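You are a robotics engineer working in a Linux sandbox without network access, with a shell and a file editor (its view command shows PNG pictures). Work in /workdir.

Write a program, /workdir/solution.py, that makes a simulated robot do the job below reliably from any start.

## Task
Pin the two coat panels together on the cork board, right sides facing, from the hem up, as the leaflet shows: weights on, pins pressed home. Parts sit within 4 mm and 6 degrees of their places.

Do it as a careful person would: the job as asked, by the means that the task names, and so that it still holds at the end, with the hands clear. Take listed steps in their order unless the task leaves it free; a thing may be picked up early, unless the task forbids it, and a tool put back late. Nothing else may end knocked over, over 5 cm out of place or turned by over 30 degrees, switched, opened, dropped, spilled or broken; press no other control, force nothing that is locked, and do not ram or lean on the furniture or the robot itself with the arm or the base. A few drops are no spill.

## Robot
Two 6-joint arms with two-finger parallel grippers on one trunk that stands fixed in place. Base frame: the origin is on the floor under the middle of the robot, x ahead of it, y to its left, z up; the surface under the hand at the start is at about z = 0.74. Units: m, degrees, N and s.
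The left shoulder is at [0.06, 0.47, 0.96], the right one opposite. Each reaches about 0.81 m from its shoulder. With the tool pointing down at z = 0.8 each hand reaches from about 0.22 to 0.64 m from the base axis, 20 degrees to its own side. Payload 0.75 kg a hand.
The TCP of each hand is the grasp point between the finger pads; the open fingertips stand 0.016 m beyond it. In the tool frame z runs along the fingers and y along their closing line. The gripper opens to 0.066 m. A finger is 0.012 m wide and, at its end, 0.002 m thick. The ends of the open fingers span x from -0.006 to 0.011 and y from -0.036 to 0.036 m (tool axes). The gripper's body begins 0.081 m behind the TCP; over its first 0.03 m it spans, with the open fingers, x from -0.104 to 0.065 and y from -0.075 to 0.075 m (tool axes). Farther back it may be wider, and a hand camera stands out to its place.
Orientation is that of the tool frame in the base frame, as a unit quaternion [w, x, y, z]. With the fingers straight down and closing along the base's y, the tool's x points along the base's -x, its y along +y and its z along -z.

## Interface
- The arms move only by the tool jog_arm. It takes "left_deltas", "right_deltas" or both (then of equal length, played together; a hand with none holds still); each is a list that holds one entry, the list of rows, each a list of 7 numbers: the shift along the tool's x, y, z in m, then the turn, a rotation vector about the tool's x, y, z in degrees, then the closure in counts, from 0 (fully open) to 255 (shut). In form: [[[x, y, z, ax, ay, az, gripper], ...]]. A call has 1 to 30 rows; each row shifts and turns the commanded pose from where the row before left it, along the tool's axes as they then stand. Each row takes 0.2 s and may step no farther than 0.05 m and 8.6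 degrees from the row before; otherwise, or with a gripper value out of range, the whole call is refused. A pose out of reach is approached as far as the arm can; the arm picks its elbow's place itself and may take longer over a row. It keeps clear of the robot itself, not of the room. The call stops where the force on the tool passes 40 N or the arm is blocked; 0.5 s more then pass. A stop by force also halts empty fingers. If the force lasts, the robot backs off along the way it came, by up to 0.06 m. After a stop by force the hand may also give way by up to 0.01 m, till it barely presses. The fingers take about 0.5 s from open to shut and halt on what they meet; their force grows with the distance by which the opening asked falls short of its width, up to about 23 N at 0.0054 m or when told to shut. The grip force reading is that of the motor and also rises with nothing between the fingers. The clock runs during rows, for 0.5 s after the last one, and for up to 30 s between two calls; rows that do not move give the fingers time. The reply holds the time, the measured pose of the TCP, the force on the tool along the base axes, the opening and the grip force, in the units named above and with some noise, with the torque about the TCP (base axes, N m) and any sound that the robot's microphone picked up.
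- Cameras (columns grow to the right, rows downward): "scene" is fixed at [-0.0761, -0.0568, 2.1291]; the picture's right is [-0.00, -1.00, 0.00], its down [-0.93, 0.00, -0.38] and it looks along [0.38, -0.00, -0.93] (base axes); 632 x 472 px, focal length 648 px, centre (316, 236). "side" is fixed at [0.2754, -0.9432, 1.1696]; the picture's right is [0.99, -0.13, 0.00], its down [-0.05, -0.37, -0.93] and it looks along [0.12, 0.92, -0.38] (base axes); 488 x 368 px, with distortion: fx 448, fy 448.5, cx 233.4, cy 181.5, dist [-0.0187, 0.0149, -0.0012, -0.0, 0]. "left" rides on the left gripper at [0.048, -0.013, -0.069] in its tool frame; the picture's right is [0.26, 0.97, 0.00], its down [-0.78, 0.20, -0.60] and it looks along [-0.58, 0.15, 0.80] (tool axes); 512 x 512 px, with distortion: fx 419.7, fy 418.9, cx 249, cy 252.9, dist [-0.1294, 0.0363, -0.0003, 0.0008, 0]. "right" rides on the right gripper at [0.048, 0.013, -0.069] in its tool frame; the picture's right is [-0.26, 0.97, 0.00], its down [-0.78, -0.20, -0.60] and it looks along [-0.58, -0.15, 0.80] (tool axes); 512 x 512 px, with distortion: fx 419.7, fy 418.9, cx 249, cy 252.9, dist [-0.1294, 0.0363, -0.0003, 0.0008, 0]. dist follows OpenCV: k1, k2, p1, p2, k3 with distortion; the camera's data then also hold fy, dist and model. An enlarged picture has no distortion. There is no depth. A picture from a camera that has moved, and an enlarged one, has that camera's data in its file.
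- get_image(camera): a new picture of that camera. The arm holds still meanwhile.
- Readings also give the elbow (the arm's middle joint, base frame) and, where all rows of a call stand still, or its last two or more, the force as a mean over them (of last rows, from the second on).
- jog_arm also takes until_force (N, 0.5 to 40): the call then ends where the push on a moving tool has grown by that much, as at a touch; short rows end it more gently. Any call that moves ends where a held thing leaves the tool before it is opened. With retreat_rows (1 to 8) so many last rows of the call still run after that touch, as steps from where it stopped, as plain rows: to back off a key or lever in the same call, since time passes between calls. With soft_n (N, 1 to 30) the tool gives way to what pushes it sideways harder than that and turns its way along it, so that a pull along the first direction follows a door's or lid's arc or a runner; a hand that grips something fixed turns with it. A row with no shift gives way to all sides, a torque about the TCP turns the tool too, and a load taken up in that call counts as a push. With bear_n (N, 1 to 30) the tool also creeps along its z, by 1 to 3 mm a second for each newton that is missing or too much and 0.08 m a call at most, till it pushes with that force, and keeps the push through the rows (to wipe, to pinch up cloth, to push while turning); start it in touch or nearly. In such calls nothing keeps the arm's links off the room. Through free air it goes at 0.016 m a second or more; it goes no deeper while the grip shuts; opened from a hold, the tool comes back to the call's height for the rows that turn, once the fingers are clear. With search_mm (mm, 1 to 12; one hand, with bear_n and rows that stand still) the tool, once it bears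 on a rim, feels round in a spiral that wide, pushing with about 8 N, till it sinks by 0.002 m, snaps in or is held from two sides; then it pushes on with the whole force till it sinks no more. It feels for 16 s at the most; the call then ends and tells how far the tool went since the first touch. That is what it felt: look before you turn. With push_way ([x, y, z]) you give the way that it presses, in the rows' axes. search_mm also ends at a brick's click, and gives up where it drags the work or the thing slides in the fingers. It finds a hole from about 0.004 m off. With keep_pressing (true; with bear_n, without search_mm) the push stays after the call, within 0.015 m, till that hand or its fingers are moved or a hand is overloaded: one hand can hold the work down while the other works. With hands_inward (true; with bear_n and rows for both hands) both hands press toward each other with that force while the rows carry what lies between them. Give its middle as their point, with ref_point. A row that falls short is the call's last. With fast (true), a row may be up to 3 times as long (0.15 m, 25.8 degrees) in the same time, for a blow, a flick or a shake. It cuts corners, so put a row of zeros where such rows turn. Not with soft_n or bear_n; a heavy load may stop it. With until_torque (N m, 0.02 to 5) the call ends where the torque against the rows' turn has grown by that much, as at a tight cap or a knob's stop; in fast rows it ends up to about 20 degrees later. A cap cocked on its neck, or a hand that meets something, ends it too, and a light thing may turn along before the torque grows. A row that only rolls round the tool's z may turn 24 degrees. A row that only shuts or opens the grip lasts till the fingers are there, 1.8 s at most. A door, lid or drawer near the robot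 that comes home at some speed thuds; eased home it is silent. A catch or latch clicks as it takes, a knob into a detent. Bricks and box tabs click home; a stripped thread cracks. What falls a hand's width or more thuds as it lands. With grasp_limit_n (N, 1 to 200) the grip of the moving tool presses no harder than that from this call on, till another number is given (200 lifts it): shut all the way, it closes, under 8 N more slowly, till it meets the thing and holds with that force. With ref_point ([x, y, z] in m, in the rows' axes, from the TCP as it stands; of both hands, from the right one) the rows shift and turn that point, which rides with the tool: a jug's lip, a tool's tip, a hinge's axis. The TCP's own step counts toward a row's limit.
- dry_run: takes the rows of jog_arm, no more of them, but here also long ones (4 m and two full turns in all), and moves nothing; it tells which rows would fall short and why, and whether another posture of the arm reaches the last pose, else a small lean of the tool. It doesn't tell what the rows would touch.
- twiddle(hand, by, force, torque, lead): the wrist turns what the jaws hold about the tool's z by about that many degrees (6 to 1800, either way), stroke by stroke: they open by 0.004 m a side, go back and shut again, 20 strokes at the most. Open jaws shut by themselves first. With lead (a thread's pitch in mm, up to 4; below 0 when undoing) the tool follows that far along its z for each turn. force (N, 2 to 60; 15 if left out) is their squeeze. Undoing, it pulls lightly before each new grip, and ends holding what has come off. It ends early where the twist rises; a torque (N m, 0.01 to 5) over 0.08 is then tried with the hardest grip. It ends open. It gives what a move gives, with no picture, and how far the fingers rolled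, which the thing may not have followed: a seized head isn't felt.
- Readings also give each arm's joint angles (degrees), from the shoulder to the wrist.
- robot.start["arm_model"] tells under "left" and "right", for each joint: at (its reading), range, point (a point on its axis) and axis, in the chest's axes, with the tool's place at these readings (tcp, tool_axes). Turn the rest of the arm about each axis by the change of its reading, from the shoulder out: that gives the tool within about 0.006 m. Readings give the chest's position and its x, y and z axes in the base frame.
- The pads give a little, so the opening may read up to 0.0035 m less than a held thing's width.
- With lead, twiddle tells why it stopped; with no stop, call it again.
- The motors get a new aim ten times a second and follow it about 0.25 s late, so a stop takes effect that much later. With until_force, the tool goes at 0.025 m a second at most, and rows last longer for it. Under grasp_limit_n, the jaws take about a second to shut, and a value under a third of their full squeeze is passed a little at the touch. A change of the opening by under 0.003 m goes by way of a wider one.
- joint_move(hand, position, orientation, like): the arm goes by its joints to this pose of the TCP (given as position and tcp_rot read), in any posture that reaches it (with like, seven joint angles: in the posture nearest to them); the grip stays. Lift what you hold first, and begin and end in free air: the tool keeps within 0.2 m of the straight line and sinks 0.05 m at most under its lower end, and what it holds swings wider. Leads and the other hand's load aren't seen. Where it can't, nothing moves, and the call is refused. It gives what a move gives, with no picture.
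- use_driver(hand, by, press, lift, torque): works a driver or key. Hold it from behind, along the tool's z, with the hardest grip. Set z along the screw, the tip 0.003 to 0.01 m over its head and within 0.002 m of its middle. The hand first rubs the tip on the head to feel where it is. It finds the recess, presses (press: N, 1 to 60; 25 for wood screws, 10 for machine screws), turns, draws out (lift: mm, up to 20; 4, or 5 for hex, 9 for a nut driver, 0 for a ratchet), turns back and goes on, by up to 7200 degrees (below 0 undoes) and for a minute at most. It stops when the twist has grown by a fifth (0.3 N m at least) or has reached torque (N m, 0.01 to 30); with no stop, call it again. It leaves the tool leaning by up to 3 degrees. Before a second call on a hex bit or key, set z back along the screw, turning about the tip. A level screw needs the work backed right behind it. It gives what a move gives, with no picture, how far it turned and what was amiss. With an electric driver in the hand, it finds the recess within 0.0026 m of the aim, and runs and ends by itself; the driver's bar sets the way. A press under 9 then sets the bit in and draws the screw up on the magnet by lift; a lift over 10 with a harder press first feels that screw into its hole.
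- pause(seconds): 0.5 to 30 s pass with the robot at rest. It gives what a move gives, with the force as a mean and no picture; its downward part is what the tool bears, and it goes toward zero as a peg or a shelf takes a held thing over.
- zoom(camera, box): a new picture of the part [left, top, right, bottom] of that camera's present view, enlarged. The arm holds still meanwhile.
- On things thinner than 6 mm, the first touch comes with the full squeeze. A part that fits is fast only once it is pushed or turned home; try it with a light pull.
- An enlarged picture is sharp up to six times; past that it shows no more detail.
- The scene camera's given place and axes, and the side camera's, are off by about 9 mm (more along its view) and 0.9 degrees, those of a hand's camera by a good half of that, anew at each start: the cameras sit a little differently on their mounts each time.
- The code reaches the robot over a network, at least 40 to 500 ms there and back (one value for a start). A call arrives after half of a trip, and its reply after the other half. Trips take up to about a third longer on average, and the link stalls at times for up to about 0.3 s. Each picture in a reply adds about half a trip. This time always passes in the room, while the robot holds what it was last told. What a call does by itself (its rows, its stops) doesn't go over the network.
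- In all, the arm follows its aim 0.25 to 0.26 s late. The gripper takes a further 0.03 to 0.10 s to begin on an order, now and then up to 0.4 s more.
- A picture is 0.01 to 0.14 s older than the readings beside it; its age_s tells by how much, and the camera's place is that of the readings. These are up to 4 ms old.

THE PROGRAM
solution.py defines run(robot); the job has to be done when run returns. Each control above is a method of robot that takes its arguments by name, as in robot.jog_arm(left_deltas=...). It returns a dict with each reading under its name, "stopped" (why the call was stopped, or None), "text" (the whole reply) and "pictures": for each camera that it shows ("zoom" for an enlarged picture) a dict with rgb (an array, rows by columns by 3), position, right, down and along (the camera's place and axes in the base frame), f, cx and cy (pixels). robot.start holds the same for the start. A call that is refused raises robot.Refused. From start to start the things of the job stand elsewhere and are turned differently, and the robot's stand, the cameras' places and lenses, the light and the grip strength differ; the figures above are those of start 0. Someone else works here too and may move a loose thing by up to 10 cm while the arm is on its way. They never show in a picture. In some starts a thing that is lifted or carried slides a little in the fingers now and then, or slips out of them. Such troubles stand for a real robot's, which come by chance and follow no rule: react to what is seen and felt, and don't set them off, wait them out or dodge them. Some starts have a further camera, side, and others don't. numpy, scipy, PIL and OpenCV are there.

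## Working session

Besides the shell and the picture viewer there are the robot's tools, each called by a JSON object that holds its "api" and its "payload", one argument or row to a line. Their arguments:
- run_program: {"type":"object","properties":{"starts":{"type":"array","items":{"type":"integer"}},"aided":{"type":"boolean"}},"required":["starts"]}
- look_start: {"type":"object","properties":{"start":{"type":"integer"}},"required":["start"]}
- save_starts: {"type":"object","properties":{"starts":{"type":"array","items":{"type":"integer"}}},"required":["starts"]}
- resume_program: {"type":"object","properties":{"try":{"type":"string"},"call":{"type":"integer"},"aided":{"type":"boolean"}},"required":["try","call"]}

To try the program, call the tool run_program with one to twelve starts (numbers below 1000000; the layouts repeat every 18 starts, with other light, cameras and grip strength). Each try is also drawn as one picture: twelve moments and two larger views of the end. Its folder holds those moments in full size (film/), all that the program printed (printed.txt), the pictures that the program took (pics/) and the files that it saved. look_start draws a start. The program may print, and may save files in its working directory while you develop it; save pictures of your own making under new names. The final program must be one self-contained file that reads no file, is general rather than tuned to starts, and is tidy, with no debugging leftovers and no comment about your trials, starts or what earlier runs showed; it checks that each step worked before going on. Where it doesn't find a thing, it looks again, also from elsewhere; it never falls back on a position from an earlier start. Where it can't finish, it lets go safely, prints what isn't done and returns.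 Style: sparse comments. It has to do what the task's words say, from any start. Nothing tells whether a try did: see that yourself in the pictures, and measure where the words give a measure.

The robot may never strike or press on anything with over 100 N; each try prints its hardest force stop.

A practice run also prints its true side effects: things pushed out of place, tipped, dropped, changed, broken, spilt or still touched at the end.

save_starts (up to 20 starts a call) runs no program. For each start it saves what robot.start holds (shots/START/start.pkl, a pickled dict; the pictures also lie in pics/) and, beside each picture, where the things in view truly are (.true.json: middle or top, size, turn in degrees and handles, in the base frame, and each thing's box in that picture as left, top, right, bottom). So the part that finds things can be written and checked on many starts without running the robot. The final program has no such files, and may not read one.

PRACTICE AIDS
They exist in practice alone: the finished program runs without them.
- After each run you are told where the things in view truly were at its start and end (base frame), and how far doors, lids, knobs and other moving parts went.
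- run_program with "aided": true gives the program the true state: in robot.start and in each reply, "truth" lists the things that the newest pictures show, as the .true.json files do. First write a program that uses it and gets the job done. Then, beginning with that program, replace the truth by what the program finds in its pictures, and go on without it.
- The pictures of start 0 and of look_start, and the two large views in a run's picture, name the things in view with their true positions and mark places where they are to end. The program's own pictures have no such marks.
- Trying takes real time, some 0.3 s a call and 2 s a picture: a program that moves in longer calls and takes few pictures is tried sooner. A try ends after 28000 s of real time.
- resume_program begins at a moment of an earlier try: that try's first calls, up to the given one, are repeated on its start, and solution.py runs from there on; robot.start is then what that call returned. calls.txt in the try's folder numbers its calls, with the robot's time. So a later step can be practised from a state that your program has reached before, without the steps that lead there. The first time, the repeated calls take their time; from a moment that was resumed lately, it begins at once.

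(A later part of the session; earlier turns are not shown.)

```bash
cd /workdir && cat src/e_turned.py src/f_job.py
```

```text
# ---------------------------------------------------------------- pins and weights

ROUGH, SHARP, FINE = mm(1.2, 0.8, 0.5, 0.35), mm(0.5, 0.4, 0.35, 0.35), mm(0.35, 0.25, 0.2, 0.15)
IN_HAND = np.array([0.002, 0.0008, 0.002, 0.02, 0.08, 0])
IN_HOLE = np.array([0.001, 0.001, 0.003, 0.04, 0.04, 0])


def leaning(pose):
    return 13 < angle(pose[:3, 2], Z) < 78


class Turned:
    """A thing that is round about its z axis. The profile runs from foot to top, as (radius, z)."""

    profile, creases, width = None, (), None
    # As (tilt, height): how it rests on the mat, and how it may be let go to tip over into the first of these.
    reposes = slants = ()

    def __init__(self, colour, pose=None, seen_from=None):
        self.colour, self.pose, self.seen_from = colour, pose, seen_from
        self.name = f"{colour} {type(self).__name__.lower()}"
        self.body = self.profile[self.profile[:, 0] > 0.002]
        self.radius = self.body[:, 0].max()
        self.surface = np.concatenate([lift(circle((0, 0), r), z) for r, z in self.body])

    def contour(self, eye):
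        """The edges that are seen from a point: places, outward normals and tangents."""
        steps = np.diff(self.profile, axis=0)
        faces, parts = unit(steps)[:, ::-1] * (1, -1), []
        for k, (r, z) in enumerate(self.profile[1:-1], 1):
            out = lift(circle((0, 0), 1, int(r / 0.00013)))
            points = r * out + z * Z
            a, b = (n[0] * out + n[1] * Z for n in faces[k - 1:k + 1])
            below, above = (((eye - points) * n).sum(1, keepdims=True) for n in (a, b))
            rim = np.stack([points, unit(a * abs(above) + b * abs(below)), np.cross(Z, out)], 1)
            parts.append(rim[((below * above < 0) | (k in self.creases) & (below > 0))[:, 0]])
        for start, step, face in zip(self.profile, steps, faces):
            r, z = (start + np.outer(np.arange(0.0004, norm(step), 0.0008), unit(step))).T[..., None]
            cosine = (r - face[1] / max(face[0], 1e-6) * (eye[2] - z)) / max(norm(eye[:2]), 1e-6)
            for side in (-1, 1):
                bearing = np.arctan2(eye[1], eye[0]) + side * np.arccos(np.clip(cosine, -1, 1))
                out = np.cos(bearing) * X + np.sin(bearing) * Y
                flank = np.stack([r * out + z * Z, face[0] * out + face[1] * Z, unit(step[0] * out + step[1] * Z)], 1)
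                parts.append(flank[abs(cosine[:, 0]) < 1])
        points, normals, tangents = np.concatenate(parts).transpose(1, 0, 2)
        rays = (points + 0.0002 * normals)[:, None] + unit(eye - points)[:, None] * np.arange(0, 0.035, 0.001)[:, None]
        seen = (norm(rays[..., :2]) > np.interp(rays[..., 2], *self.profile.T[::-1])).all(1)
        return points[seen], normals[seen], tangents[seen]

    def match(self, view, room, pose, twists, width):
        """For small changes of a pose: how well the contour lies on edges and the colour within it.

        Also the number of the contour's points in view.
        """
        eye = view.pose[:3, 3]
        rim, _, tangents = self.contour(apply(inv(pose), eye))
        points = np.r_[rim, 0.75 * self.surface[::2]]
        world = apply(pose, points)
        keep = view.clear(view.project(world)) & (room.cast(world + 0.001 * Z, unit(eye - world)) > 0.05)
        count = keep[:len(rim)].sum()
        if count < 10 or count == keep.sum():
            return np.zeros(len(twists)), np.zeros(len(twists)), 0
        points, pixels = points[keep], view.project(world[keep])
        along = view.project(apply(pose, (rim + 1e-4 * tangents)[keep[:len(rim)]])) - pixels[:count]
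        slopes = [view.project(apply(pose @ twisted(np.eye(4), 1e-5 * e), points)) - pixels for e in np.eye(6)]
        pixels = pixels + np.tensordot(twists * 1e5, slopes, 1)
        field = view.grain(width / view.pixel_size(pose[:3, 3]))
        return (-np.tensordot(sample(field, pixels[:, :count]), doubled(along)) / count,
                self.likeness(sample(view.soft, pixels[:, count:])).mean(1), count)

    def snap(self, views, room, pose, sigma, widths):
        """The (evidence, pose) that fits best round a pose, with doubts sigma along its own axes."""
        prior, x, sigma = pose, np.zeros(6), np.maximum(sigma, 1e-6)
        spread, evidence = sigma, 0
        for width in widths:
            twists = DRAWS * spread
            doubt = 0.006 * (((x + twists) / sigma) ** 2).sum(1)
            total = sum(0.0008 * count * (fitting + 0.4 * coloured - 0.7 - doubt) - 1e-6 * doubt
                        for fitting, coloured, count in (self.match(view, room, pose, twists, width) for view in views))
            x, evidence = x + twists[total.argmax()], total.max()
            pose = prior @ twisted(np.eye(4), x)
            spread = np.minimum(sigma, width * np.repeat([1, 0.6 / self.radius], 3))
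        return evidence, pose

    def refine(self, views, room, pose, sigma, tilts=(0,)):
        """The pose that fits best, searched for from several beginnings."""
        starts = [(self.snap(views, room, pose @ frame(rotation=rot(Y, tilt)), sigma, widths), tilt)
                  for tilt in tilts for widths in (ROUGH, SHARP)]
        log('   starts', np.array([s[0][0] for s in starts]) * 1000)  # DBG
        (_, pose), _ = max(starts, key=lambda start: start[0][0] - 0.0003 * abs(start[1]))
        return self.snap(views, room, pose, np.minimum(sigma, np.repeat([0.0007, 0.04], 3)), FINE)[1]

    def shown(self, view, room, pose, edged=0.33, tinted=0.0):
        """Whether a view bears out that the thing has this pose."""
        fitting, coloured, count = self.match(view, room, pose, DRAWS * np.repeat([0.0004, 0], 3), 0.00035)
        log('   shown', self.name, fitting.max(), coloured[fitting.argmax()], count, show(pose), pose[:3, 2])  # DBG
        return count > 25 and fitting.max() > edged and coloured[fitting.argmax()] >= tinted

    def spots(self, rgb, points):
        """Places on a raster that have the thing's colour and edges all round them."""
        r = self.radius / norm(points[0, 1] - points[0, 0])
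        strength, n, enclosed = norm(grain(rgb, 1.0)), int(2 * r), 1
        for way in circle((0, 0), r, 8):
            ray = np.zeros((2 * n + 1, 2 * n + 1), np.uint8)
            cv2.line(ray, *(np.round(n + k * way).astype(int).tolist() for k in (0.6, 1.9)), 1)
            enclosed = np.minimum(enclosed, cv2.dilate(strength, ray))
        score = blur(enclosed * self.likeness(rgb), 0.6 * r)
        tops = (score == ndimage.maximum_filter(score, int(3 * r))) & (score > 0.15)
        return points[tops][np.argsort(-score[tops])]

    def settle(self, view, room, spot, ray, widths=ROUGH, stances=None):
        """The best (evidence, pose) of all the ways that the thing may rest on a line through a spot."""
        found, results = [], []
        levels = np.unique(room.floor(np.r_[[spot[:2]], circle(spot, 0.015)]).round(3))
        for level in np.unique([*levels, levels[[0, -1]].mean()]):
            for rotation, height, sigma in stances or self.stances():
                guess = frame(spot + ray * (level + height - spot[2]) / ray[2], rotation)
                evidence, pose = self.snap([view], room, guess, sigma, widths[:2])
                pose[:3, 3] = view.ground(view.project(pose[:3, 3]), level + height)
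                found.append((evidence, pose, sigma, level))
        for _, pose, sigma, level in sorted(found, key=lambda f: -f[0])[:12]:
            evidence, pose = self.snap([view], room, pose, sigma * np.repeat([0.5, 1], 3), widths[1:])
            sunk = max(-room.gap(apply(pose, self.surface)) - 0.0015, 0)
            afloat = np.mean(room.floor(circle(pose[:3, 3], 0.5 * self.radius)) < level - 0.003)
            results.append((evidence - 4 * sunk - 0.004 * afloat - self.oddness(pose, level), pose))
        return max(results, key=lambda result: result[0])

    def oddness(self, pose, level):
        return 0

    def hangs(self):
        return False

    def search(self, views, room, points, taken):
        """The poses of all such things on a raster, clearest first, but for those at places taken."""
        eye, results, found = views[0].pose[:3, 3], [], []
        for spot in self.spots(mosaic(views, points)[0], points):
            free = norm(np.cross(unit(spot - eye), taken - spot)).min() > self.radius
            if free and len(results) < 16 and room.floor([spot])[0] < 0.04:
                view = excerpt(views, spot, 0.018 + self.radius)
                results.append((*self.settle(view, room, spot, spot - eye), view))
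        for evidence, pose, view in sorted(results, key=lambda result: -result[0]):
            apart = all(norm((pose - other)[:3, 3]) > 1.8 * self.radius for other in found)
            if evidence > 0.012 and apart and self.shown(view, room, pose, 0.42, 0.55):
                log('   seen', evidence * 1000)  # DBG
                found.append(pose)
        return found

    def grasp(self, cost, tilt, back, height, tighter=0.0):
        """A way to hold the thing by its flanks: (cost, width, tool pose on it)."""
        return cost, self.width - tighter, placing(TIP - back * Z, height * Z, lean(0, tilt))

    def boxes(self):
        r, (low, high) = self.radius, self.body[[0, -1], 1]
        return [box(self.pose @ frame(rotation=rot(Z, yaw)), (-0.94 * r, -0.39 * r, low), (0.94 * r, 0.39 * r, high))
                for yaw in (0, 45, 90, 135)]


class Pin(Turned):
    profile = mm((0, -19), (0.6, -16.6), (0.6, -8.501), (5.95, -8.5), (5.95, -6.3), (4.8, -5), (4.8, 5.6),
                 (5.95, 7), (5.95, 8.4), (5.2, 9), (0, 9.001))
    creases, width, point, foot = (8,), 0.011, -0.019 * Z, -0.009 * Z
    reposes = [(90, 0.0055)]
    slants = (90, 0.0055), (55, 0.012), (45, 0.0145), (35, 0.0165), (25, 0.018)
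    lying, standing = np.array([0.003, 0, 0.003, 0, 0.12, 0]), np.array([0.003, 0.003, 0, 0.04, 0.04, 0])
    leanings = [(rot(Z, yaw) @ rot(X, tilt), 0.01, np.r_[0.003 * abs(X + rot(X, tilt)[1]), 0.13, 0.13, 0])
                for tilt, step in ((22, 60), (44, 30), (66, 24)) for yaw in range(0, 360, step)]

    def stances(self):
        for yaw in range(0, 360, 20):
            yield rot(Z, yaw) @ rot(X, 90), 0.0055, self.lying
        for turn in (0, 180):
            yield rot(X, turn), 0.009, self.standing

    def settle(self, view, room, spot, ray, widths=ROUGH):
        """With its needle in the block or the board, a pin may also lean."""
        best = super().settle(view, room, spot, ray, widths)
        if room.floor(circle(spot, 0.015)).max() > 0.01:
            evidence, pose = super().settle(view, room, spot, ray, widths, self.leanings)
            if evidence > best[0] + 0.003 + 20 * view.pixel_size(spot) and leaning(pose):
                return evidence - 0.005, pose
        return best

    def oddness(self, pose, level):
        """A pin stands on its needle in the block or the cork, and on its head elsewhere."""
        return 0.008 * (pose[2, 2] < -0.7) if level > 0.01 else 0.03 * (pose[2, 2] > 0.7)

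    def hangs(self):
        """Whether the pin seems to hang by its needle in the block, level or aslant."""
        head, point = outside(BLOCK, apply(self.pose, [0 * Z, self.point]))
        return point < 0 if leaning(self.pose) else head > 0.003 and point < -0.003

    def grasps(self, final):
        """Ways to hold a pin: for setting it, with the hand's camera on the needle's side, or else any."""
        for tilt in (38, 44, 49, 54, 57) if final else (-130, -110, -90, -70, -50, 50, 70, 90, 110, 130):
            shallow = (0.0044 - 0.005 * abs(np.cos(np.radians(tilt)))) / abs(np.sin(np.radians(tilt)))
            cost = ((tilt - 49) / 12) ** 2 if final else ((abs(tilt) - 90) / 50) ** 2
            yield self.grasp(cost, tilt, shallow, 0.0005)
            if final:
                yield self.grasp(cost + 0.7, tilt, shallow, 0.0035)
                yield self.grasp(cost + 2, tilt, shallow, 0.0055)
            elif abs(abs(tilt) - 90) < 30:
                for height in mm(-5.5, 5.5):
                    yield self.grasp(cost + 2, tilt, shallow - 0.0015, height, 0.0025)
        for aside, turn in () if final else product(mm(-4, 0, 4), (0, 180)):
            yield 2.5, 0.017, placing(TIP, (aside, 0.0015, 0), rot(X, 90) @ rot(Z, turn))

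    def likeness(self, rgb):
        r, g, b = np.moveaxis(rgb, -1, 0)
        red = (greenness(rgb) < -0.07) & (r - g > 2.5 * (g - b))
        return red if self.colour == "red" else ~red & (greenness(rgb) < 0.025) & (b > 0.68 * r)


class Weight(Turned):
    profile = mm((0, -14.001), (15.5, -14), (15.7, -1.8), (14, -0.5), (7, 1), (7, 12), (9, 15), (6, 19), (0, 19.001))
    creases, width, foot = (6, 7), 0.032, -0.014 * Z
    reposes = (0, 0.014), (112, 0.0138)
    slants = (0, 0.014), (-20, 0.0185), (-32, 0.02), (-43, 0.0208)

    def stances(self):
        for doubt in mm(3, 4.5, 6, 7.5):
            yield np.eye(3), 0.014, np.array([doubt, doubt, 0, 0, 0, 0])
        for yaw in range(0, 360, 30):
            yield rot(Z, yaw) @ rot(X, 25), 0.011, np.array([0.003, 0.003, 0.001, 0.07, 0.07, 0])
        for yaw in range(0, 360, 20):
            yield rot(Z, yaw) @ rot(X, 112), 0.0138, np.array([0.003, 0.001, 0.005, 0.03, 0.1, 0])

    def grasps(self, final):
        """Ways to hold a weight: for setting it down upright, or else any."""
        for tilt in (-40, -20, 0, 20, 32, 42, 52):
            yield self.grasp((tilt / 50) ** 2, tilt, 0.004, -0.004)
        for tilt in () if final else (75, 85, 97, 115, 135, 155):
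            yield self.grasp(0, tilt, 0.004, -0.007)

    def likeness(self, rgb):
        return (rgb[..., 2] < 0.55 * rgb[..., 1]) & (greenness(rgb) > -0.25)


# ---------------------------------------------------------------- the job

RISE, HOVER = 0.04 * Z, 0.02 * Z
SLACK, BEARING = 0.007, 0.003
OVERRUN = mm(-2, -1, 0)
TUCKED = np.array([-5, 100])
# The stages of setting a pin: the height aimed at, the force, and the height that it must get under.
STROKE = np.c_[mm(13, 4.5, 2, 0, -1.5, -2, -2), (0, 0.5, 3, 5, 7, 10, 14), mm(20, 9.3, 7.3, 5, 4.5, 4.5, 4.5)]
LEVER = 0, 16, 31, 44, 50, 55, 59, 63


def lead_in(tool):
    """From where the hand comes to grip, so that its camera sees the thing ahead of the fingers."""
    return tool[:3, :3] @ mm(-4, 0, -28) + 0.01 * Z


class Job:
    def __init__(self, robot):
        self.rig = Rig(robot)
        self.left, self.right = self.arms = [Arm(self.rig, name) for name in ("left", "right")]
        self.overhead = Overhead(self.rig)
        self.wide, self.narrow = self.panels = Panel("wide panel", WIDE, False), Panel("narrow panel", NARROW, True)
        self.wide.cover = self.narrow
        self.board = self.cork = None
        self.loose, self.placed = [], []
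        self.shunned = []
        self.unsure = False

    def park(self, arm):
        q = np.array([arm.side * 58, -12, 112, 0, 70, 0.0])
        if abs(arm.q - q).max() > 5:
            self.travel(arm, q) if self.board is not None else arm.jump(q)

    def things(self):
        return [thing for thing in (*self.panels, *self.loose, *self.placed) if thing.pose is not None]

    def on_board(self, things):
        return [thing for thing in things if outside(BOARD, apply(inv(self.board), thing.pose[:3, 3])) < 0]

    def room(self, *ignored):
        boxes = [box for thing in self.things() if thing not in ignored for box in thing.boxes()]
        return Room(furniture(self.board, self.right.base) + boxes)

    def travel(self, arm, goal, *ignored):
        """Goes to a posture, by way of higher ones if need be."""
        room, points = self.room(*ignored), np.concatenate([*hand_points(arm.opening), arm.load])
        if room.gap(apply(arm.pose, points)) < 0.028:
            arm.glide(shifted(arm.pose, 0.025 * Z))
        start = arm.q

        def gaps(a, b):
            return [room.gap(apply(arm.pose_at(q), points)) for q in np.linspace(a, b, 3 + int(abs(a - b).max() / 4))]

        for part in (0, 0.15, 0.3, 0.5, 0.8):
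            via = [q + part * np.r_[0, TUCKED - q[1:3], 0, 0, 0] for q in (start, goal)]
            across = gaps(*via)
            if min(across) > (0.02 if part else min(0.02, 0.8 * across[0], 0.8 * across[-1])):
                break
        for q in via * bool(part) + [goal]:
            arm.jump(q)

    def approach(self, arm, pose, *ignored, rise=RISE):
        self.travel(arm, *cheapest([arm.access(pose, rise)], f"get there with the {arm.name} hand"), *ignored)

    def only(self, arm=None):
        """Parks the arms, but for this one."""
        for other in self.arms:
            if other is not arm:
                self.park(other)

    def survey(self):
        self.board = self.wide.pose = self.narrow.pose = None
        self.loose = []
        self.only()
        self.look_round()

    def look_round(self):
        """Finds the mat and what lies on it; where the mat has slid, the working frame goes along."""
        mat, views = self.overhead.find_mat()
        log('MAT', mat[:2, 3] * 1000, heading(mat[:, 0]))  # DBG
        for arm in self.arms:
            arm.stand = inv(mat) @ arm.shoulder
        self.overhead.arms = self.arms
        self.locate_board(views)
        if not all(arm.fixes for arm in self.arms):
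            self.cork = cork_pattern(views, self.board)
        self.loose = []
        for panel in self.panels[::-1]:
            self.locate_panel(views, panel)
        self.find_loose(views, WORK_AREA)

    def locate_board(self, views):
        """Finds the board; where it has slid, what lies on it goes along. Returns how far it slid."""
        for guess in (self.board, None):
            pose, share = trace(views, board_outline, find_board(views) if guess is None else guess,
                                ON_TABLE, mm(8, 4, 1.5)[guess is not None:])
            log('board', share, show(pose))  # DBG
            if share > 0.6:
                self.board = pose if self.board is None else self.board
                for thing in self.on_board(self.things()):
                    thing.pose = pose @ inv(self.board) @ thing.pose
                slid, self.board = apply(pose, DOTS) - apply(self.board, DOTS), pose
                if norm(slid).max() > .001: log('SLID', slid[4] * 1000)  # DBG
                return norm(slid).max()
        raise Failure("the cork board is not in sight")

    def fix(self, arm, doubts):
        """A hand's picture with its true pose from the cork and the mat, and its covariance; or None."""
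        view, grid = arm.photo(), self.overhead.grid
        prior, sigma = view.pose, np.repeat(doubts, 3)
        if arm.doubt_at(arm.q) > 0.002:
            found, pixels = self.cork.match(view, self.board, 0.045)
            points = apply(self.board, self.cork.places[found])
            good = consistent(view, points, pixels)
            if good.sum() < 10:
                return None
            view.pose = camera_from([(view, points[good], pixels[good])], prior, prior, sigma)[0]
        for reach in (0.006, 0.002):
            (a, on_cork), (b, on_mat) = self.cork.match(view, self.board, reach), grid.match(view, np.eye(4), reach, 0.4, 18)
            sightings = [(view, apply(self.board, self.cork.places[a]), on_cork), (view, grid.places[b], on_mat)]
            view.pose, count, covariance = camera_from(sightings, view.pose, prior, sigma)
        log('fix', arm.name, arm.q.round(), len(a), len(b), count, 'doubt', round(arm.doubt_at(arm.q) * 1000, 1), 'surprise', show(inv(prior) @ view.pose))  # DBG
        return (view, covariance) if count >= max(12, 0.6 * (len(a) + len(b))) else None

    def viewpoints(self, arm, targets):
        """Postures in which the hand camera looks at one of the targets from well above."""
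        options = []
        for target in targets:
            for yaw in range(-135, 136, 45):
                for tilt in (-30, 0, 30):
                    for bank in (-25, 0, 25):
                        turn = lean(arm.bearing(target) + yaw, tilt) @ rot(X, bank)
                        ray = turn @ arm.gaze
                        pose = placing(arm.mount[:3, 3], target + ray * 0.17 / ray[2], turn)
                        q = arm.solve(pose)
                        if q is not None and ray[2] < -0.55 and abs(q[3]) < 75:
                            hand = apply(pose, np.concatenate(hand_points(FULL_OPENING)))
                            if hand[:, 2].min() > 0.075 and abs(hand[:, 0]).max() < 0.22:
                                options.append(q)
        return options

    def calibrate(self, arm):
        self.only(arm)
        over_cork = self.viewpoints(arm, apply(self.board, mm((-70, 20 * arm.side, 0), (50, 20 * arm.side, 0))))
        over_mat = self.viewpoints(arm, [(x, arm.side * y, 0) for x in (-0.07, 0.07) for y in (0.25, 0.34)])
        for options, count in ((over_cork, 5), (over_cork + over_mat, 9)):
            for _ in range(2 * count):
                if len(arm.fixes) < count and options:
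                    if arm.fixes:
                        k = np.argmax([arm.doubt_at(q) for q in options])
                    else:
                        k = np.argmin([abs(q[3]) + abs(q[5]) + abs(q[1] + q[2] + q[4] - 180) for q in options])
                    arm.jump(options.pop(k))
                    if fix := self.fix(arm, (0.03, 0.1)):
                        arm.calibrate(*fix)
        self.only()
        if self.locate_board(self.overhead.look(apply(self.board, DOTS))) > 0.001 or len(arm.fixes) < 6:
            arm.forget()
            raise Failure(f"the {arm.name} hand's camera could not be set against the board")
```

```bash
cd /workdir && cat src/g_panels.py
```

```text
    def misplacement(self, panel):
        """How far the panel's holes have to move."""
        return apply(self.board @ panel.seat, HOLES) - apply(panel.pose, HOLES)

    def locate_panel(self, views, panel):
        room, best = self.room(panel, self.narrow, *self.placed, *self.loose), (None, 0.45)
        enough = 0.75 - 0.02 * len(self.placed)
        for guesses in ([panel.pose] * (panel.pose is not None), None):
            for pose in find_panel(views, panel) if guesses is None else guesses:
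                for _ in range(2):
                    pose, share = retrace(views, panel.outline, room.resting(panel, pose), ON_TABLE, enough)
                share -= 0.2 * panel.belied(views, pose)
                if panel.belied(views, pose): log('BELIED')  # DBG
                log(panel.name, share, show(inv(self.board @ panel.seat) @ pose))  # DBG
                best = max(best, (pose, share), key=lambda found: found[1])
                if share > enough:
                    panel.pose = pose
                    return
        panel.pose = best[0]
        if panel.pose is None:
            raise Failure(f"the {panel.name} is not in sight")

    def check_panels(self, panels):
        """Looks at the board and at panels from above."""
        self.only()
        views = self.overhead.look(np.concatenate([apply(self.board, DOTS), *(p.corners(0.01) for p in panels)]))
        self.locate_board(views)
        for panel in panels[::-1]:
            self.locate_panel(views, panel)

    def glance(self, view, panel, sigma):
        """Corrects a panel's pose with a picture from a hand."""
        case('glance', [view], self.room(), panel, sigma)  # DBG
        pose, share = retrace([view], panel.outline, panel.pose, sigma)
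        for slide in DRAWS[-200:] * sigma * (2.5, 0.6, 0.8, 0.5, 0.8, 0.6):
            if share < 0.72:
                found = trace([view], panel.outline, panel.pose @ twisted(np.eye(4), slide), sigma, mm(2.4, 1.5, 1))
                pose, share = found if found[1] > share + 0.05 else (pose, share)
        log('glance', share, show(inv(panel.pose) @ pose))  # DBG
        overlay(view, apply(pose, np.r_[walk(panel.polygon, .005)[0], HOLES]), 'glance')  # DBG
        if share < 0.45:
            raise Failure(f"the {panel.name} is not where it was")
        panel.pose = pose

    def picks(self, arm, panel, depths):
        """Ways to pick a panel up, best first: (cost, place, width, tool pose on it)."""
        room, options = self.room(panel), []
        for depth in depths:
            for cost, x, width, hold in panel.grasps(np.sign(panel.pose[2, 2]), depth):
                cost += arm.access(panel.pose @ hold, RISE)[0] + (depths[0] - depth) / 0.003
                if np.isfinite(cost):
                    cost += crowding(room, panel.pose @ hold, min(width + 0.01, FULL_OPENING))
                    options.append((cost, x, width, hold))
        return ranked(options)

    def laying(self, arm, panel, hold):
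        """(cost, pose) of the place nearest to its seat where a held panel can be laid down.

        The fingertips stand out under the panel, so it slopes; else its hem would pass over the rail.
        """
        hem = np.array([HEM, 0, -THICK / 2])
        along, _, height = min(apply(hold, TIP_CORNERS) - hem, key=Z.dot)
        sloping = placing(hem, hem - 0.003 * Z, spin(Y * (min(height, 0) - 0.004) / along))
        places = [(y, self.board @ shifted(panel.seat @ sloping, y * Y)) for y in mm(3.5, 10, 18, 26, 34, 44, 52, 64, 80)]
        return min(((y / 0.01 + (y / 0.04) ** 4 + arm.access(place @ hold, RISE)[0], place) for y, place in places),
                   key=lambda option: option[0])

    def clasp(self, arm, panel, width, hold):
        """Closes a hand on a panel's edges; in a shallow hold the fingertips bear on what is under it."""
        shallow = (apply(hold, TIP_CORNERS)[:, 2] * np.sign(hold[2, 2])).max() < THICK
        arm.glide(shifted(panel.pose @ hold, -BEARING * shallow * Z), step=0.004, free=not shallow)
        armstate(arm, panel.pose @ hold)  # DBG
        if abs(arm.grip(width - 0.008, 4) - width) > 0.004:
            raise Failure(f"the {arm.name} hand missed the {panel.name}")
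        hold = inv(panel.pose) @ arm.pose
        arm.load = apply(inv(hold), walk(panel.polygon, 0.02)[0])
        return hold

    def in_hand(self, arm, panel, hold):
        """Checks how a panel sits in the hand."""
        view = arm.photo()
        panel.pose = arm.pose @ inv(hold)
        self.glance(view, panel, (0.003, 0.002, 0.002, 0.03, 0.05, 0.03))
        return inv(panel.pose) @ arm.pose

    def grip_panel(self, arm, panel, width, hold):
        self.only(arm)
        arm.grip(min(width + 0.01, FULL_OPENING))
        self.approach(arm, panel.pose @ hold)
        arm.glide(shifted(panel.pose @ hold, 0.014 * Z))
        self.glance(arm.photo(), panel, (0.002, 0.002, 0.0005, 0.005, 0.005, 0.02))
        hold = self.clasp(arm, panel, width, hold)
        arm.berth = arm.pose
        return hold

    def take_panel(self, arm, panel, width, hold):
        hold = self.grip_panel(arm, panel, width, hold)
        arm.glide(shifted(arm.pose, RISE), step=0.008)
        return self.in_hand(arm, panel, hold)

    def leave_panel(self, arm, panel, hold, place):
        """Slides a held panel to a place, till its hem meets the rail, and lets go."""
        goal = aim = place @ shifted(hold, OVERRUN)
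        for _ in range(3):
            arm.glide(aim, step=0.002, free=False)
            armstate(arm, goal)  # DBG
            panel.pose = arm.pose @ inv(hold)
            if (apply(inv(place) @ panel.pose, HOLES) - HOLES < OVERRUN / 2 + mm(0.3, 1, 9)).all():
                break
            aim = twisted(aim, 0.5 * twist_between(arm.pose, goal) * (1, 1, 0, 0, 0, 1))
        log('   let go at', show(inv(place) @ panel.pose))  # DBG
        arm.rest()
        self.let_go(arm, 0.012)

    def put_panel(self, arm, panel, hold):
        def beside():
            return shifted(place @ hold, self.board[:3, :3] @ mm(5, 1.5, 0))

        place, = cheapest([self.laying(arm, panel, hold)], f"lay the {panel.name} down")
        self.approach(arm, beside(), panel)
        arm.glide(shifted(beside(), HOVER))
        hold = self.in_hand(arm, panel, hold)
        place, = cheapest([self.laying(arm, panel, hold)], f"lay the {panel.name} down")
        arm.glide(shifted(beside(), HOVER / 2), beside(), step=0.004, free=False)
        armstate(arm, beside())  # DBG
        self.leave_panel(arm, panel, hold, place)

    def carry_panel(self, panel):
        options = [(cost + self.laying(arm, panel, hold)[0], arm, width, hold)
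                   for arm in self.arms for cost, _, width, hold in self.picks(arm, panel, mm(5, 1.3))]
        arm, width, hold = cheapest(options, f"carry the {panel.name}")
        log('carry', arm.name, width, show(hold))  # DBG
        self.put_panel(arm, panel, self.take_panel(arm, panel, width, hold))

    def shift_panel(self, panel):
        """Slides a panel to its seat by its edges, if a hand can get hold of them."""
        seat = self.board @ panel.seat
        for _, arm, width, hold in ranked((cost + arm.access(seat @ hold, RISE)[0], arm, width, hold) for arm in self.arms
                                          for cost, _, width, hold in self.picks(arm, panel, mm(1))):
            log('shift', arm.name, width, show(hold))  # DBG
            self.leave_panel(arm, panel, self.grip_panel(arm, panel, width, hold), seat)
            return True
        return False

    def meeting(self, giver, taker, held, wanted):
        """(cost, pose) of the best place in the air to pass a panel from hand to hand."""
        middle = (giver.stand[:3, 3] + taker.stand[:3, 3]) / 2
        poses = [frame(middle + (ahead, 0, 0), rot(Z, yaw) @ rot(X, 90 * giver.side))
                 for ahead in (0.32, 0.37, 0.42) for yaw in (-15, 0, 15)]
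        return min(((giver.access(pose @ held, -0.03 * pose[:3, 2])[0] + taker.access(pose @ wanted, 0.03 * pose[:3, 2])[0],
                     pose) for pose in poses), key=lambda option: option[0])

    def turn_panel(self, panel):
        """Turns a panel over by passing it from hand to hand, and lays it down."""
        options = []
        for giver, taker in (self.arms, self.arms[::-1]):
            first = self.picks(giver, panel, mm(8, 1.3))[:20]
            second = ranked((cost + self.laying(taker, panel, hold)[0], x, width, hold)
                            for cost, x, width, hold in panel.grasps(1, 0.0045) if first)
            pairs = ranked((a[0] + b[0], a[2:], b[2:]) for a in first for b in second if abs(a[1] - b[1]) > 0.035)
            for cost, a, b in pairs[:20]:
                effort, pose = self.meeting(giver, taker, a[1], b[1])
                options.append((cost + effort, giver, taker, a, b, pose))
        giver, taker, first, (width, hold), pose = cheapest(options, f"turn the {panel.name} over")
        log('turn', giver.name, show(first[1]), show(hold), show(pose))  # DBG
        held, across = self.take_panel(giver, panel, *first), pose[:3, 2]
        taker.grip(min(width + 0.016, FULL_OPENING))
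        self.approach(giver, pose @ held, panel, rise=-0.01 * across)
        giver.glide(pose @ held)
        self.approach(taker, pose @ hold, panel, rise=0.09 * across)
        held = self.in_hand(giver, panel, held)
        taker.glide(panel.pose @ shifted(hold, 0.014 * Z))
        self.glance(taker.photo(), panel, (0.002, 0.002, 0.002, 0.02, 0.02, 0.02))
        hold = self.clasp(taker, panel, width, hold)
        taker.berth = self.laying(taker, panel, hold)[1] @ shifted(hold, mm(4, 4, 2))
        giver.release(FULL_OPENING)
        giver.glide(shifted(giver.pose, -0.08 * across))
        self.park(giver)
        self.put_panel(taker, panel, self.in_hand(taker, panel, hold))

    def pushes(self, panel):
        """Pushes on the panel's edge, best first: (error left, point, direction, distance)."""
        holes, middle = apply(panel.pose, HOLES), apply(panel.pose, panel.centre)
        wanted, options = lift(self.misplacement(panel) + self.board[:3, :3] @ OVERRUN / 3).ravel(), []
        points, normals = walk(panel.polygon, 0.006)
        straight = (np.roll(normals, 1, 0) * np.roll(normals, -1, 0)).sum(1) > 0.9
        for point, normal in zip(apply(panel.pose, points[straight]), normals[straight] @ panel.pose[:3, :3].T):
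            for slant in (-20, -10, 0, 10, 20):
                way = rot(Z, slant) @ unit(lift(-normal))
                turning = np.cross(point - middle, way)[2] / GYRATION ** 2 * Z
                effect = (way + np.cross(turning, holes - middle)).ravel()
                amount = min(effect @ wanted / (effect @ effect), 0.045, 0.15 / max(norm(turning), 1e-6))
                if amount > 0:
                    stroke = amount * (way + np.cross(turning, point - middle))
                    left = norm(wanted - amount * effect) / norm(wanted)
                    options.append((left, point, unit(stroke), norm(stroke), normal))
        return ranked(options)

    def trips(self, start, end):
        """Whether a fingertip that slides over the cork would run into the wide panel's edge."""
        before, after = outside(WIDE, apply(inv(self.wide.pose), [start, end]))
        return before > -0.001 and after < -0.004

    def push_panel(self, panel, extra):
        """Nudges a panel toward its seat with the shut fingertips, if there is a push that helps."""
        room, options = self.room(panel), []
        for left, point, way, distance, normal in self.pushes(panel)[:80]:
            if left > 0.7 or options and 10 * left + 0.5 > options[0][0]:
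                break
            if panel is self.narrow and self.trips(point - 0.005 * way, point + distance * way):
                continue
            for arm, tilt, turn in product(self.arms, (0, 25, 40, 50), (-30, 0, 30)):
                pose = reaching(point, lean(arm.bearing(point) + turn, tilt), THICK / 2)
                toe = apply(pose, FINGER_END) - point
                low, high = (min(toe[toe[:, 2] < height], key=normal.dot) for height in (0, THICK / 2))
                pose = shifted(pose, -lift(low + high) / 2)
                start, end = shifted(pose, -0.005 * way), shifted(pose, distance * way)
                cost = 10 * left + ((low - high) @ normal / 0.001) ** 2 + max(arm.access(p, RISE)[0] for p in (start, end))
                if np.isfinite(cost):
                    cost += max(crowding(room, p, 0) for p in (start, end))
                    options = ranked(options + [(cost, arm, start, end, way)])
        if not options:
            return False
        _, arm, start, end, way = options[0]
        log('push', arm.name, apply(start, TIP) * 1000, apply(end, TIP) * 1000, angle(end[:3, 2], -Z))  # DBG
        self.only(arm)
        arm.grip(0)
        self.approach(arm, start)
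        arm.glide(shifted(start, -(BEARING + extra / 2) * Z), step=0.008, free=False)
        armstate(arm, start)  # DBG
        aim = shifted(end, extra * way - (BEARING + extra / 2) * Z)
        for _ in range(4):
            arm.glide(aim, step=0.003, free=False)
            armstate(arm, end)  # DBG
            short = (apply(end, TIP) - apply(arm.pose, TIP)) @ way + extra
            if short < 0.0003:
                break
            aim = shifted(aim, min(short, 0.0014) * way)
        arm.glide(shifted(end, 0.006 * Z - 0.004 * way), shifted(end, RISE - 0.004 * way))
        panel.pose = shifted(panel.pose, (end - start)[:3, 3] - 0.005 * way)
        return True

    def move_panel(self, panel, futile):
        """Makes one move toward the panel's seat, the firmer the more were futile; tells whether there was one."""
        off = self.misplacement(panel)
        far, raised = norm(off).max(), abs(off[:, 2]).max() > 0.0025
        if panel.pose[2, 2] < 0 and not self.placed:
            self.turn_panel(panel)
        elif (raised or far > 0.055) and not self.placed:
            self.carry_panel(panel)
        elif not (futile % 3 == 2 and self.shift_panel(panel) or self.push_panel(panel, 0.0012 * min(futile, 3))):
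            if far < 0.016 or self.placed:
                return self.shift_panel(panel)
            self.carry_panel(panel)
        return True

    def arrange(self, panels, tolerances, first_hole=0):
        """Brings panels to their seats, looking after each move; returns how far off their holes remain."""
        def error(panel):
            return norm(self.misplacement(panel)[first_hole:]).max()

        futile = 0
        for tolerance in tolerances:
            for panel in sorted(panels, key=error, reverse=True):
                if (before := error(panel)) > tolerance and self.move_panel(panel, futile):
                    self.check_panels(panels)
                    futile = futile + 1 if error(panel) > max(0.7 * before, before - 0.003) else 0
                    break
        return max(map(error, panels))

    def lies_flat(self, panel):
        """Whether a panel lies flat, not on the rail or a stop, as a hand's camera shows from the side."""
        options = ranked((strain(q) + arm.doubt_at(q) / 0.001 - 8 * abs(arm.pose_at(q)[1, :3] @ arm.gaze), arm, q)
                         for arm in self.arms for q in self.viewpoints(arm, apply(panel.pose, HOLES[3:5])))
        for _, arm, q in options[:3]:
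            self.only(arm)
            arm.grip(FULL_OPENING)
            self.travel(arm, q)
            if fix := self.fix(arm, (0.0015, 0.006)):
                case('flat', fix[:1], self.room(), panel)  # DBG
                pose, share = retrace(fix[:1], panel.outline, panel.pose, (0.001, 0.0002, 0.004, 0.02, 0.03, 0.001), 0.9)
                heights = apply(inv(self.board @ panel.seat) @ pose, HOLES)[:, 2]
                log('flat', share, show(inv(panel.pose) @ pose), heights[::2] * 1000, arm.pose[:3, :3] @ arm.gaze); truth(self)  # DBG
                if share > 0.6:
                    return heights.max() < 0.0023
        return True

    def lay_panel(self, index):
        panel = self.panels[index]
        if self.arrange(self.panels[:index + 1], mm(3, 0.9, 0.9, 0.9, 1, 1.1, 1.2, 1.4, 1.6, 1.8)) > 0.0025:
            raise Failure(f"the {panel.name} does not come to its place")
        if panel.relaid < 2 and not self.lies_flat(panel):
            panel.relaid += 1
            self.carry_panel(panel)
            raise Failure(f"the {panel.name} did not lie flat")
```

```bash
cd /workdir && cat src/h_things.py
```

```text
    def find_loose(self, views, area):
        room, points = self.room(), plane(*area, 0.001, 0.008)
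        for kind in (Weight("brass"), Pin("red"), Pin("white")):
            taken = [apply(thing.pose, 0.7 * thing.surface) for thing in self.loose + self.placed]
            poses = kind.search(views, room, points, np.concatenate([apply(self.board, DOTS), *taken]))
            self.loose += [type(kind)(kind.colour, pose, views[0].pose[:3, 3]) for pose in poses]
        log('loose', *['%s%s%s' % (t.colour[0], (t.pose[:3, 3] * 1000).round().astype(int), '^' * int(abs(t.pose[2, 2]) > .5)) for t in self.loose])  # DBG

    def further_looks(self):
        """Views with the areas that they show: wider from above, then with the hands' cameras."""
        self.only()
        yield self.overhead.look(plane(*WIDER_AREA, 0.005, 0), 4.0), WIDER_AREA
        for y, x in product((-0.33, -0.16, 0, -0.5, 0.16, 0.33), (-0.12, 0.1)):
            arm, target = self.arms[y <= 0], np.array([x, y, 0])
            for _, q in ranked((strain(q), q) for q in self.viewpoints(arm, [target]))[:1]:
                self.only(arm)
                arm.grip(FULL_OPENING)
                self.travel(arm, q)
                yield [arm.photo()], (target - 0.14, target + 0.14)

    def supply(self, kind):
        """The loose things of one kind, looked for anew if none is known."""
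        looks = self.further_looks()
        while not (things := [thing for thing in self.loose if thing.name == kind.name]):
            look = next(looks, None)
            if look is None:
                raise Failure(f"no {kind.name} is in sight")
            self.find_loose(*look)
        return things

    def roll(self, arm, room, pose, width, hold, rise=None, extra=lambda tool: 0):
        """(cost, pose) of the best way round to grip or leave a round thing that has a pose."""
        options = []
        turns = np.arange(0, 360, 15)
        if abs(pose[2, 2]) > 0.98:
            turns = heading(pose[:2, :2].T @ (pose - arm.stand)[:2, 3]) + np.r_[-24:25:4, 30:331:15]
        for turn in turns:
            turned = pose @ frame(rotation=rot(Z, turn))
            tool = turned @ hold
            if tool[2, 2] < -0.45:
                way = lead_in(tool) if rise is None else rise
                failed = sum(3 + 4 * (norm(twist_between(tool, other)[3:]) < 0.25)
                             for other in self.shunned if norm(apply(tool, TIP) - apply(other, TIP)) < 0.012)
                options.append((arm.access(tool, way)[0] + (tool[2, 1] / 0.3) ** 2 + failed + extra(tool), turned, way))
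        best = np.inf, pose
        for cost, turned, way in ranked(options):
            if cost < best[0]:
                cost += crowding(room, turned @ hold, width, way)
                best = (cost, turned) if cost < best[0] else best
        return best

    def close_up(self, arm, thing, margin=0.01):
        reach = norm(thing.profile).max() + margin
        return arm.photo(thing.pose[:3, 3] + reach * np.r_[np.eye(3), -np.eye(3)] @ arm.pose[:3, :3].T)

    def inspect(self, arm, thing):
        """Corrects the pose of a round thing at rest with a hand's camera."""
        view, room, spot = self.close_up(arm, thing), self.room(thing), thing.pose[:3, 3]
        case('inspect', [view], room, thing)  # DBG
        _, pose = max((thing.settle(view, room, spot, spot - thing.seen_from, widths)
                       for widths in (ROUGH, SHARP)), key=lambda found: found[0])
        log('inspect', thing.name, spot * 1000, 'now', (pose - thing.pose)[:3, 3] * 1000, angle(thing.pose[:3, 2], pose[:3, 2]))  # DBG
        drawn(view, thing, pose, 'take')  # DBG
        if not thing.shown(view, room, pose, 0.38, 0.15):
            self.shunned.append(shifted(arm.pose, -lead_in(arm.pose)))
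            raise Failure(f"the {thing.name} is not where it was")
        thing.pose, thing.seen_from = pose, view.pose[:3, 3]

    def held(self, arm, thing, hold):
        """Checks how a round thing sits in the hand."""
        thing.pose = arm.pose @ inv(hold)
        view, room = self.close_up(arm, thing, 0.003), self.room(thing)
        if arm.opening < 0.015:
            view.hidden = []
        thing.pose = arm.pose @ inv(hold)
        case('held', [view], room, thing)  # DBG
        pose = thing.refine([view], room, thing.pose, IN_HAND, (0, -14, 14))
        seen, ray = thing.shown(view, room, pose), unit((pose - view.pose)[:3, 3])
        pose = shifted(pose, ray * (ray @ (thing.pose - pose)[:3, 3]))
        log('held', show(inv(thing.pose) @ pose), arm.opening)  # DBG
        drawn(view, thing, pose, 'held')  # DBG
        if not arm.gripping:
            raise Failure(f"the {thing.name} slipped")
        if seen:
            # It is midway between the fingers, which shows where these are.
            arm.skew = np.clip(arm.skew + 0.7 * Y * (inv(arm.pose) @ pose)[1, 3], -0.002, 0.002)
            thing.pose = pose
        return inv(thing.pose) @ arm.pose

    def seize(self, arm, thing, width, hold):
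        self.only(arm)
        room = self.room(thing)
        expected, pose = self.roll(arm, room, thing.pose, width + SLACK, hold)
        arm.grip(width + SLACK)
        self.approach(arm, pose @ hold, rise=lead_in(pose @ hold))
        self.inspect(arm, thing)
        cost, pose = self.roll(arm, room, thing.pose, width + SLACK, hold,
                               extra=lambda tool: (norm(twist_between(arm.pose, tool)[3:]) / 0.2) ** 2)
        if cost >= expected + 10 or thing.hangs():
            raise Surprise(f"the {thing.name} cannot be gripped as planned")
        tool = pose @ hold
        if norm(twist_between(arm.pose, tool)[3:]) > 0.15:
            self.approach(arm, tool, rise=lead_in(tool))
        thing.pose = pose
        return self.close_on(arm, thing, width, tool)

    def close_on(self, arm, thing, width, tool):
        """Closes a hand on a round thing; returns how it is held."""
        arm.glide(shifted(tool, 0.35 * lead_in(tool)), step=0.008)
        armstate(arm, shifted(tool, 0.35 * lead_in(tool)))  # DBG
        for tolerance in mm(1.2, 2.2, 2.5, 3):
            arm.glide(tool, step=0.004)
            armstate(arm, tool)  # DBG
            if (miss := norm(apply(arm.pose, TIP) - apply(tool, TIP))) < tolerance:
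                break
        if miss > 0.004 or abs(arm.grip(width - 0.008, 4) - width) > 0.004:
            self.shunned.append(tool)
            raise Failure(f"the {arm.name} hand missed the {thing.name}")
        armstate(arm, tool)  # DBG
        slip = (apply(inv(tool) @ arm.pose, TIP) - TIP) * (1, 0, 1)
        hold, arm.berth = inv(thing.pose) @ tool @ frame(slip), arm.pose
        arm.load = apply(inv(hold), np.r_[thing.surface, [thing.profile[0, 1] * Z]])
        return hold

    def tug(self, arm, tool, heights, seconds=0):
        """Pulls a pin lightly upward from a pose; tells whether it came along."""
        for height in heights:
            goal = shifted(tool, height * Z)
            arm.glide(goal, step=0.003, free=False)
            if seconds:
                self.rig.call("pause", seconds=seconds)
            log('   tug', height * 1000, (apply(arm.pose, TIP) - apply(tool, TIP)) * 1000, angle(arm.pose[:3, 2], -Z), arm.read('force'), arm.opening * 1000)  # DBG
            if not arm.gripping:
                raise Failure("the pin slipped")
            if norm(apply(arm.pose, TIP) - apply(goal, TIP)) > 0.004:
                return False
        return True

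    def stand_up(self, arm, pin):
        """Swings a pin that hangs in the block round its needle, till it stands in the top."""
        def tool():
            yaw, depth = heading(-pin.pose[:3, 2]), min(0.006, pin.pose[2, 3] - 0.003)
            rotation = lean(yaw, 15) if abs(wrap(yaw)) < 110 else lean(yaw + 180, -15)
            return reaching(apply(pin.pose, 0.001 * Z), rotation, depth)

        sighting = pin.seen_from, pin.pose[:3, 3]
        arm.grip(pin.width + SLACK)
        self.approach(arm, tool(), rise=lead_in(tool()))
        self.inspect(arm, pin)
        pin.pose = frame(crossing(pin.seen_from, pin.pose[:3, 3], *sighting), pin.pose[:3, :3])
        log('   crossing', show(pin.pose), pin.hangs())  # DBG
        if not pin.hangs():
            raise Surprise(f"the {pin.name} does not hang in the block")
        head = inv(self.close_on(arm, pin, pin.width, tool()))[:3, 3]
        arm.berth, spoke = None, 0.0125 * pin.pose[:3, 2]
        pivot, axis = pin.pose[:3, 3] - spoke, unit(np.cross(spoke, Z))
        arm.glide(*(placing(head, pivot + rot(axis, turn) @ spoke, rot(axis, turn / 2) @ tool()[:3, :3])
                    for turn in np.arange(angle(spoke, Z), 1, -10)[::-1]), step=0.002, free=False)
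        if not arm.gripping:
            raise Failure(f"the {pin.name} slipped")
        pin.pose = frame(apply(arm.pose, head))
        log('   stood', (pin.pose[:3, 3] - pivot) * 1000, arm.read('force'), arm.opening * 1000)  # DBG
        arm.rest()
        self.let_go(arm, 2 * SLACK)
        truth(self, True)  # DBG

    def levers(self, arm, pin, yaws):
        """Ways to lever a stuck pin out over the rim of its foot: (cost, arc of tool poses)."""
        room, foot = self.room(pin), apply(pin.pose, pin.foot)
        for yaw, side, tilt in product(yaws, (-1, 1), (0, 10, 20, 30)):
            way, tool = side * rot(Z, yaw) @ Y, reaching(foot, lean(yaw, tilt), 0)
            pivot = lift(foot, BLOCK_TOP) + (0.007 - 0.6 * (foot[2] - BLOCK_TOP)) * way
            arc = [placing(pivot, pivot, rot(np.cross(Z, way), turn)) @ tool for turn in LEVER]
            lack = max(0.003 - room.gap(apply(arc[-3], hand_points(pin.width)[1])), 0)
            cost = way[1] * (foot[1] - BLOCK[:, 1].mean()) / 0.015 + (tilt / 25) ** 2 + (lack / 0.005) ** 2
            yield cost + max(arm.access(pose, 0.01 * Z)[0] for pose in arc), arc

    def pry(self, arm, pin):
        """Grips a stuck pin deeply, rolls the hand slowly over till it comes out, and lays it aside."""
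        self.only(arm)
        if hung := pin.hangs():
            self.stand_up(arm, pin)
        for yaws in ([0], [-90, 90]):
            arc, = cheapest(self.levers(arm, pin, yaws), f"free the {pin.name}")
            self.approach(arm, arc[0], rise=lead_in(arc[0]))
            if not hung:
                self.inspect(arm, pin)
                arc, = cheapest(self.levers(arm, pin, yaws), f"free the {pin.name}")
            hold = self.close_on(arm, pin, pin.width, arc[0])
            log('lever', show(arc[0]), arc[-1][:3, 2])  # DBG
            arm.berth = None
            self.tug(arm, arc[1], mm(6), 4)
            if arm.opening > pin.width + 0.0007:
                # The needle does not give this way, and so the head wedges the fingers apart.
                arm.glide(arc[0], step=0.003, free=False)
            else:
                self.tug(arm, arc[2], mm(6), 4)
                if any(self.tug(arm, pose, mm(8, 16), 6) for pose in arc[3:] + arc[-1:]):
                    return self.lay_aside(arm, pin, hold)
                self.let_go(arm, 0.012)
                break
            self.let_go(arm)
        raise Failure(f"the {pin.name} does not come out of the block")

    def free_pins(self):
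        """Draws out any pin that hangs in the block, before it sinks deeper."""
        for _ in range(6):
            for pin in [thing for thing in self.loose if isinstance(thing, Pin) and thing.hangs()][:1]:
                try:
                    self.pry(self.right, pin)
                except Surprise:
                    continue
                except Failure as failure:
                    print(f"Setback: {failure}.")
                self.recover()

    def free_spots(self):
        room = self.room()
        return [spot for spot in STAGES
                if room.floor(np.concatenate([circle(spot, radius) for radius in mm(6, 13, 20)])).max() < 0.001]

    def asides(self, arm, thing, hold):
        """Ways to let go of a held thing at a free place: (cost, its pose)."""
        room = self.room(thing)
        for (k, spot), (tilt, height) in product(enumerate(self.free_spots()), thing.slants):
            place = frame(lift(spot, height), rot(Z, arm.bearing(lift(spot))) @ rot(Y, -tilt))
            cost, place = self.roll(arm, room, place, thing.width + SLACK, hold, RISE)
            yield cost + k + abs(tilt - thing.slants[0][0]) / 20, place

    def lay_aside(self, arm, thing, hold):
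        arm.berth = cheapest(self.asides(arm, thing, hold), f"put the {thing.name} down")[0] @ hold
        self.put_back(arm)

    def take(self, arm, thing, width, hold):
        hold = self.seize(arm, thing, width, hold)
        in_block = isinstance(thing, Pin) and thing.pose[2, 2] > 0.2 and outside(BLOCK, thing.pose[:3, 3])[0] < 0.01
        if in_block and not any(self.tug(arm, arm.berth, mm(5.5, 12)) for _ in range(2)):
            self.shunned.append(arm.berth)
            self.let_go(arm)
            self.pry(arm, thing)
            raise Failure(f"the {thing.name} was stuck in the block")
        arm.glide(shifted(arm.berth, RISE), step=0.008)
        return self.held(arm, thing, hold)

    def put_back(self, arm):
        self.approach(arm, arm.berth)
        arm.glide(shifted(arm.berth, 0.001 * Z), step=0.005, free=False)
        self.let_go(arm)

    def let_go(self, arm, slack=SLACK):
        arm.release(slack)
        arm.glide(shifted(arm.pose, lead_in(arm.pose)), step=0.006)

    def put(self, arm, thing, width, hold, place):
        room = self.room(thing)
        place, = cheapest([self.roll(arm, room, place, width + SLACK, hold, RISE)], f"put the {thing.name} down")
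        self.approach(arm, place @ hold, thing)
        arm.glide(shifted(place @ hold, 0.012 * Z))
        hold = self.held(arm, thing, hold)
        arm.glide(shifted(place @ hold, 0.003 * Z), step=0.004)
        armstate(arm, place @ hold)  # DBG
        arm.glide(place @ hold, step=0.002, free=False)
        armstate(arm, place @ hold)  # DBG
        thing.pose = place
        self.let_go(arm)

    def seating(self, arm, room, seat, width, hold):
        """(cost, pose) of the best way round to bring a held thing to its seat, or else nearly there."""
        best = np.inf, seat
        for short in mm(0, 2.5, 4):
            if best[0] > short / 0.001:
                cost, pose = self.roll(arm, room, shifted(seat, short * Z), width + 0.002, hold, 0.025 * Z,
                                       lambda tool: (heading(tool[:3, 2] + 0.01 * X) / 80) ** 6 + short / 0.001)
                best = (cost, shifted(pose, -short * Z)) if cost < best[0] else best
        return best

    def pickups(self, things, holds, count):
        """The best ways to get one of the things into one of the holds: (cost, arm, thing, width, hold)."""
        options, rooms = [], [self.room(thing) for thing in things]
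        for (cost, arm, width, hold), (thing, room) in product(ranked(holds), zip(things, rooms)):
            if len(options) < count or cost < options[-1][0]:
                cost += self.roll(arm, room, thing.pose, width + SLACK, hold)[0]
                options = ranked(options + [(cost, arm, thing, width, hold)])[:count]
        return options

    def restage(self, things, holds):
        """Moves one of the things to a free place, where it can be taken in one of the holds."""
        firsts = self.pickups(things, [(cost, arm, width, hold) for arm in self.arms
                                       for cost, width, hold in things[0].grasps(False)], 5)
        holds = ranked({hold[1]: hold for hold in holds[::-1]}.values())
        room, options = self.room(), []
        for spot in self.free_spots():
            poses = [frame(lift(spot, height), rot(Z, yaw) @ rot(X, tilt))
                     for tilt, height in things[0].reposes for yaw in range(0, 360, 20 if tilt else 360)]
            seconds = self.pickups([type(things[0])("", pose) for pose in poses], holds, 8)
            options += [(cost + then + self.roll(arm, room, staged.pose, width + SLACK, hold, RISE)[0],
                         arm, thing, width, hold, staged.pose)
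                        for cost, arm, thing, width, hold in firsts for then, _, staged, _, _ in seconds]
            if any(option[0] < firsts[0][0] + holds[0][0] + 4 for option in options):
                break
        arm, thing, width, hold, place = cheapest(options, f"get hold of a {things[0].name}")
        log('restage', arm.name, thing.name, show(thing.pose), 'to', show(place), 'hold', show(hold))  # DBG
        self.put(arm, thing, width, self.take(arm, thing, width, hold), place)

    def obtain(self, things, holds):
        """Takes one of the things in one of the holds, by way of a free place if need be: (arm, thing, hold)."""
        for _ in range(5):
            with suppress(Surprise):
                for thing in things:
                    if thing.hangs():
                        self.pry(self.right, thing)
                        raise Failure(f"the {thing.name} hung in the block")
                direct = self.pickups(things, holds, 1)
                if holds and (not direct or direct[0][0] > holds[0][0] + 7):
                    self.restage(things, holds)
                    direct = self.pickups(things, holds, 1)
                arm, thing, width, hold = cheapest(direct, f"set a {things[0].name}")
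                log('fetch', arm.name, thing.name, direct[0][0], 'tilt', angle(hold[:3, 2], -Z), 'h', apply(hold, TIP)[2] * 1000)  # DBG
                return arm, thing, self.take(arm, thing, width, hold)
        raise Failure(f"it is not clear how the {things[0].name} lies")

    def fetch(self, kind, seat):
        """Takes a loose thing in a hold that suits its seat."""
        things = self.supply(kind)
        things = self.on_board(things) or things
        room = self.room(*things)
        return self.obtain(things, ranked((cost + self.seating(arm, room, seat, width, hold)[0], arm, width, hold)
                                          for arm in self.arms for cost, width, hold in kind.grasps(True)))

    def right_weight(self, weight):
        """Sets a fallen weight down on its rim, from where it tips back onto its foot."""
        holds = ranked((cost + min((then for then, _ in self.asides(arm, weight, hold)), default=np.inf), arm, width, hold)
                       for arm in self.arms for cost, width, hold in weight.grasps(False) if abs(hold[2, 2]) < 0.3)
        self.lay_aside(*self.obtain([weight], holds))
        self.recover()

    def standing(self, kind, seat, within):
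        """A loose thing of this kind that stands upright at a seat, if there is one."""
        return next((thing for thing in self.loose if thing.name == kind.name and abs(thing.pose[2, 2]) > 0.98
                     and norm((thing.pose - seat)[:2, 3]) < within), None)

    def set_weight(self, ring, tolerance):
        kind, seat = Weight("brass"), self.board @ frame(ring + THICK * Z - Weight.foot)
        if not self.standing(kind, seat, tolerance):
            for weight in [thing for thing in self.supply(kind) if thing.pose[2, 2] < 0.5][:1]:
                self.right_weight(weight)
            arm, weight, hold = self.fetch(kind, seat)
            self.put(arm, weight, weight.width, hold, seat)
            self.inspect(arm, weight)
        if not (weight := self.standing(kind, seat, tolerance)):
            raise Failure("the weight is not on its ring")
        log('WEIGHT', (weight.pose - seat)[:3, 3] * 1000, angle(weight.pose[:3, 2], Z))  # DBG
        self.loose.remove(weight)
        self.placed.append(weight)
```

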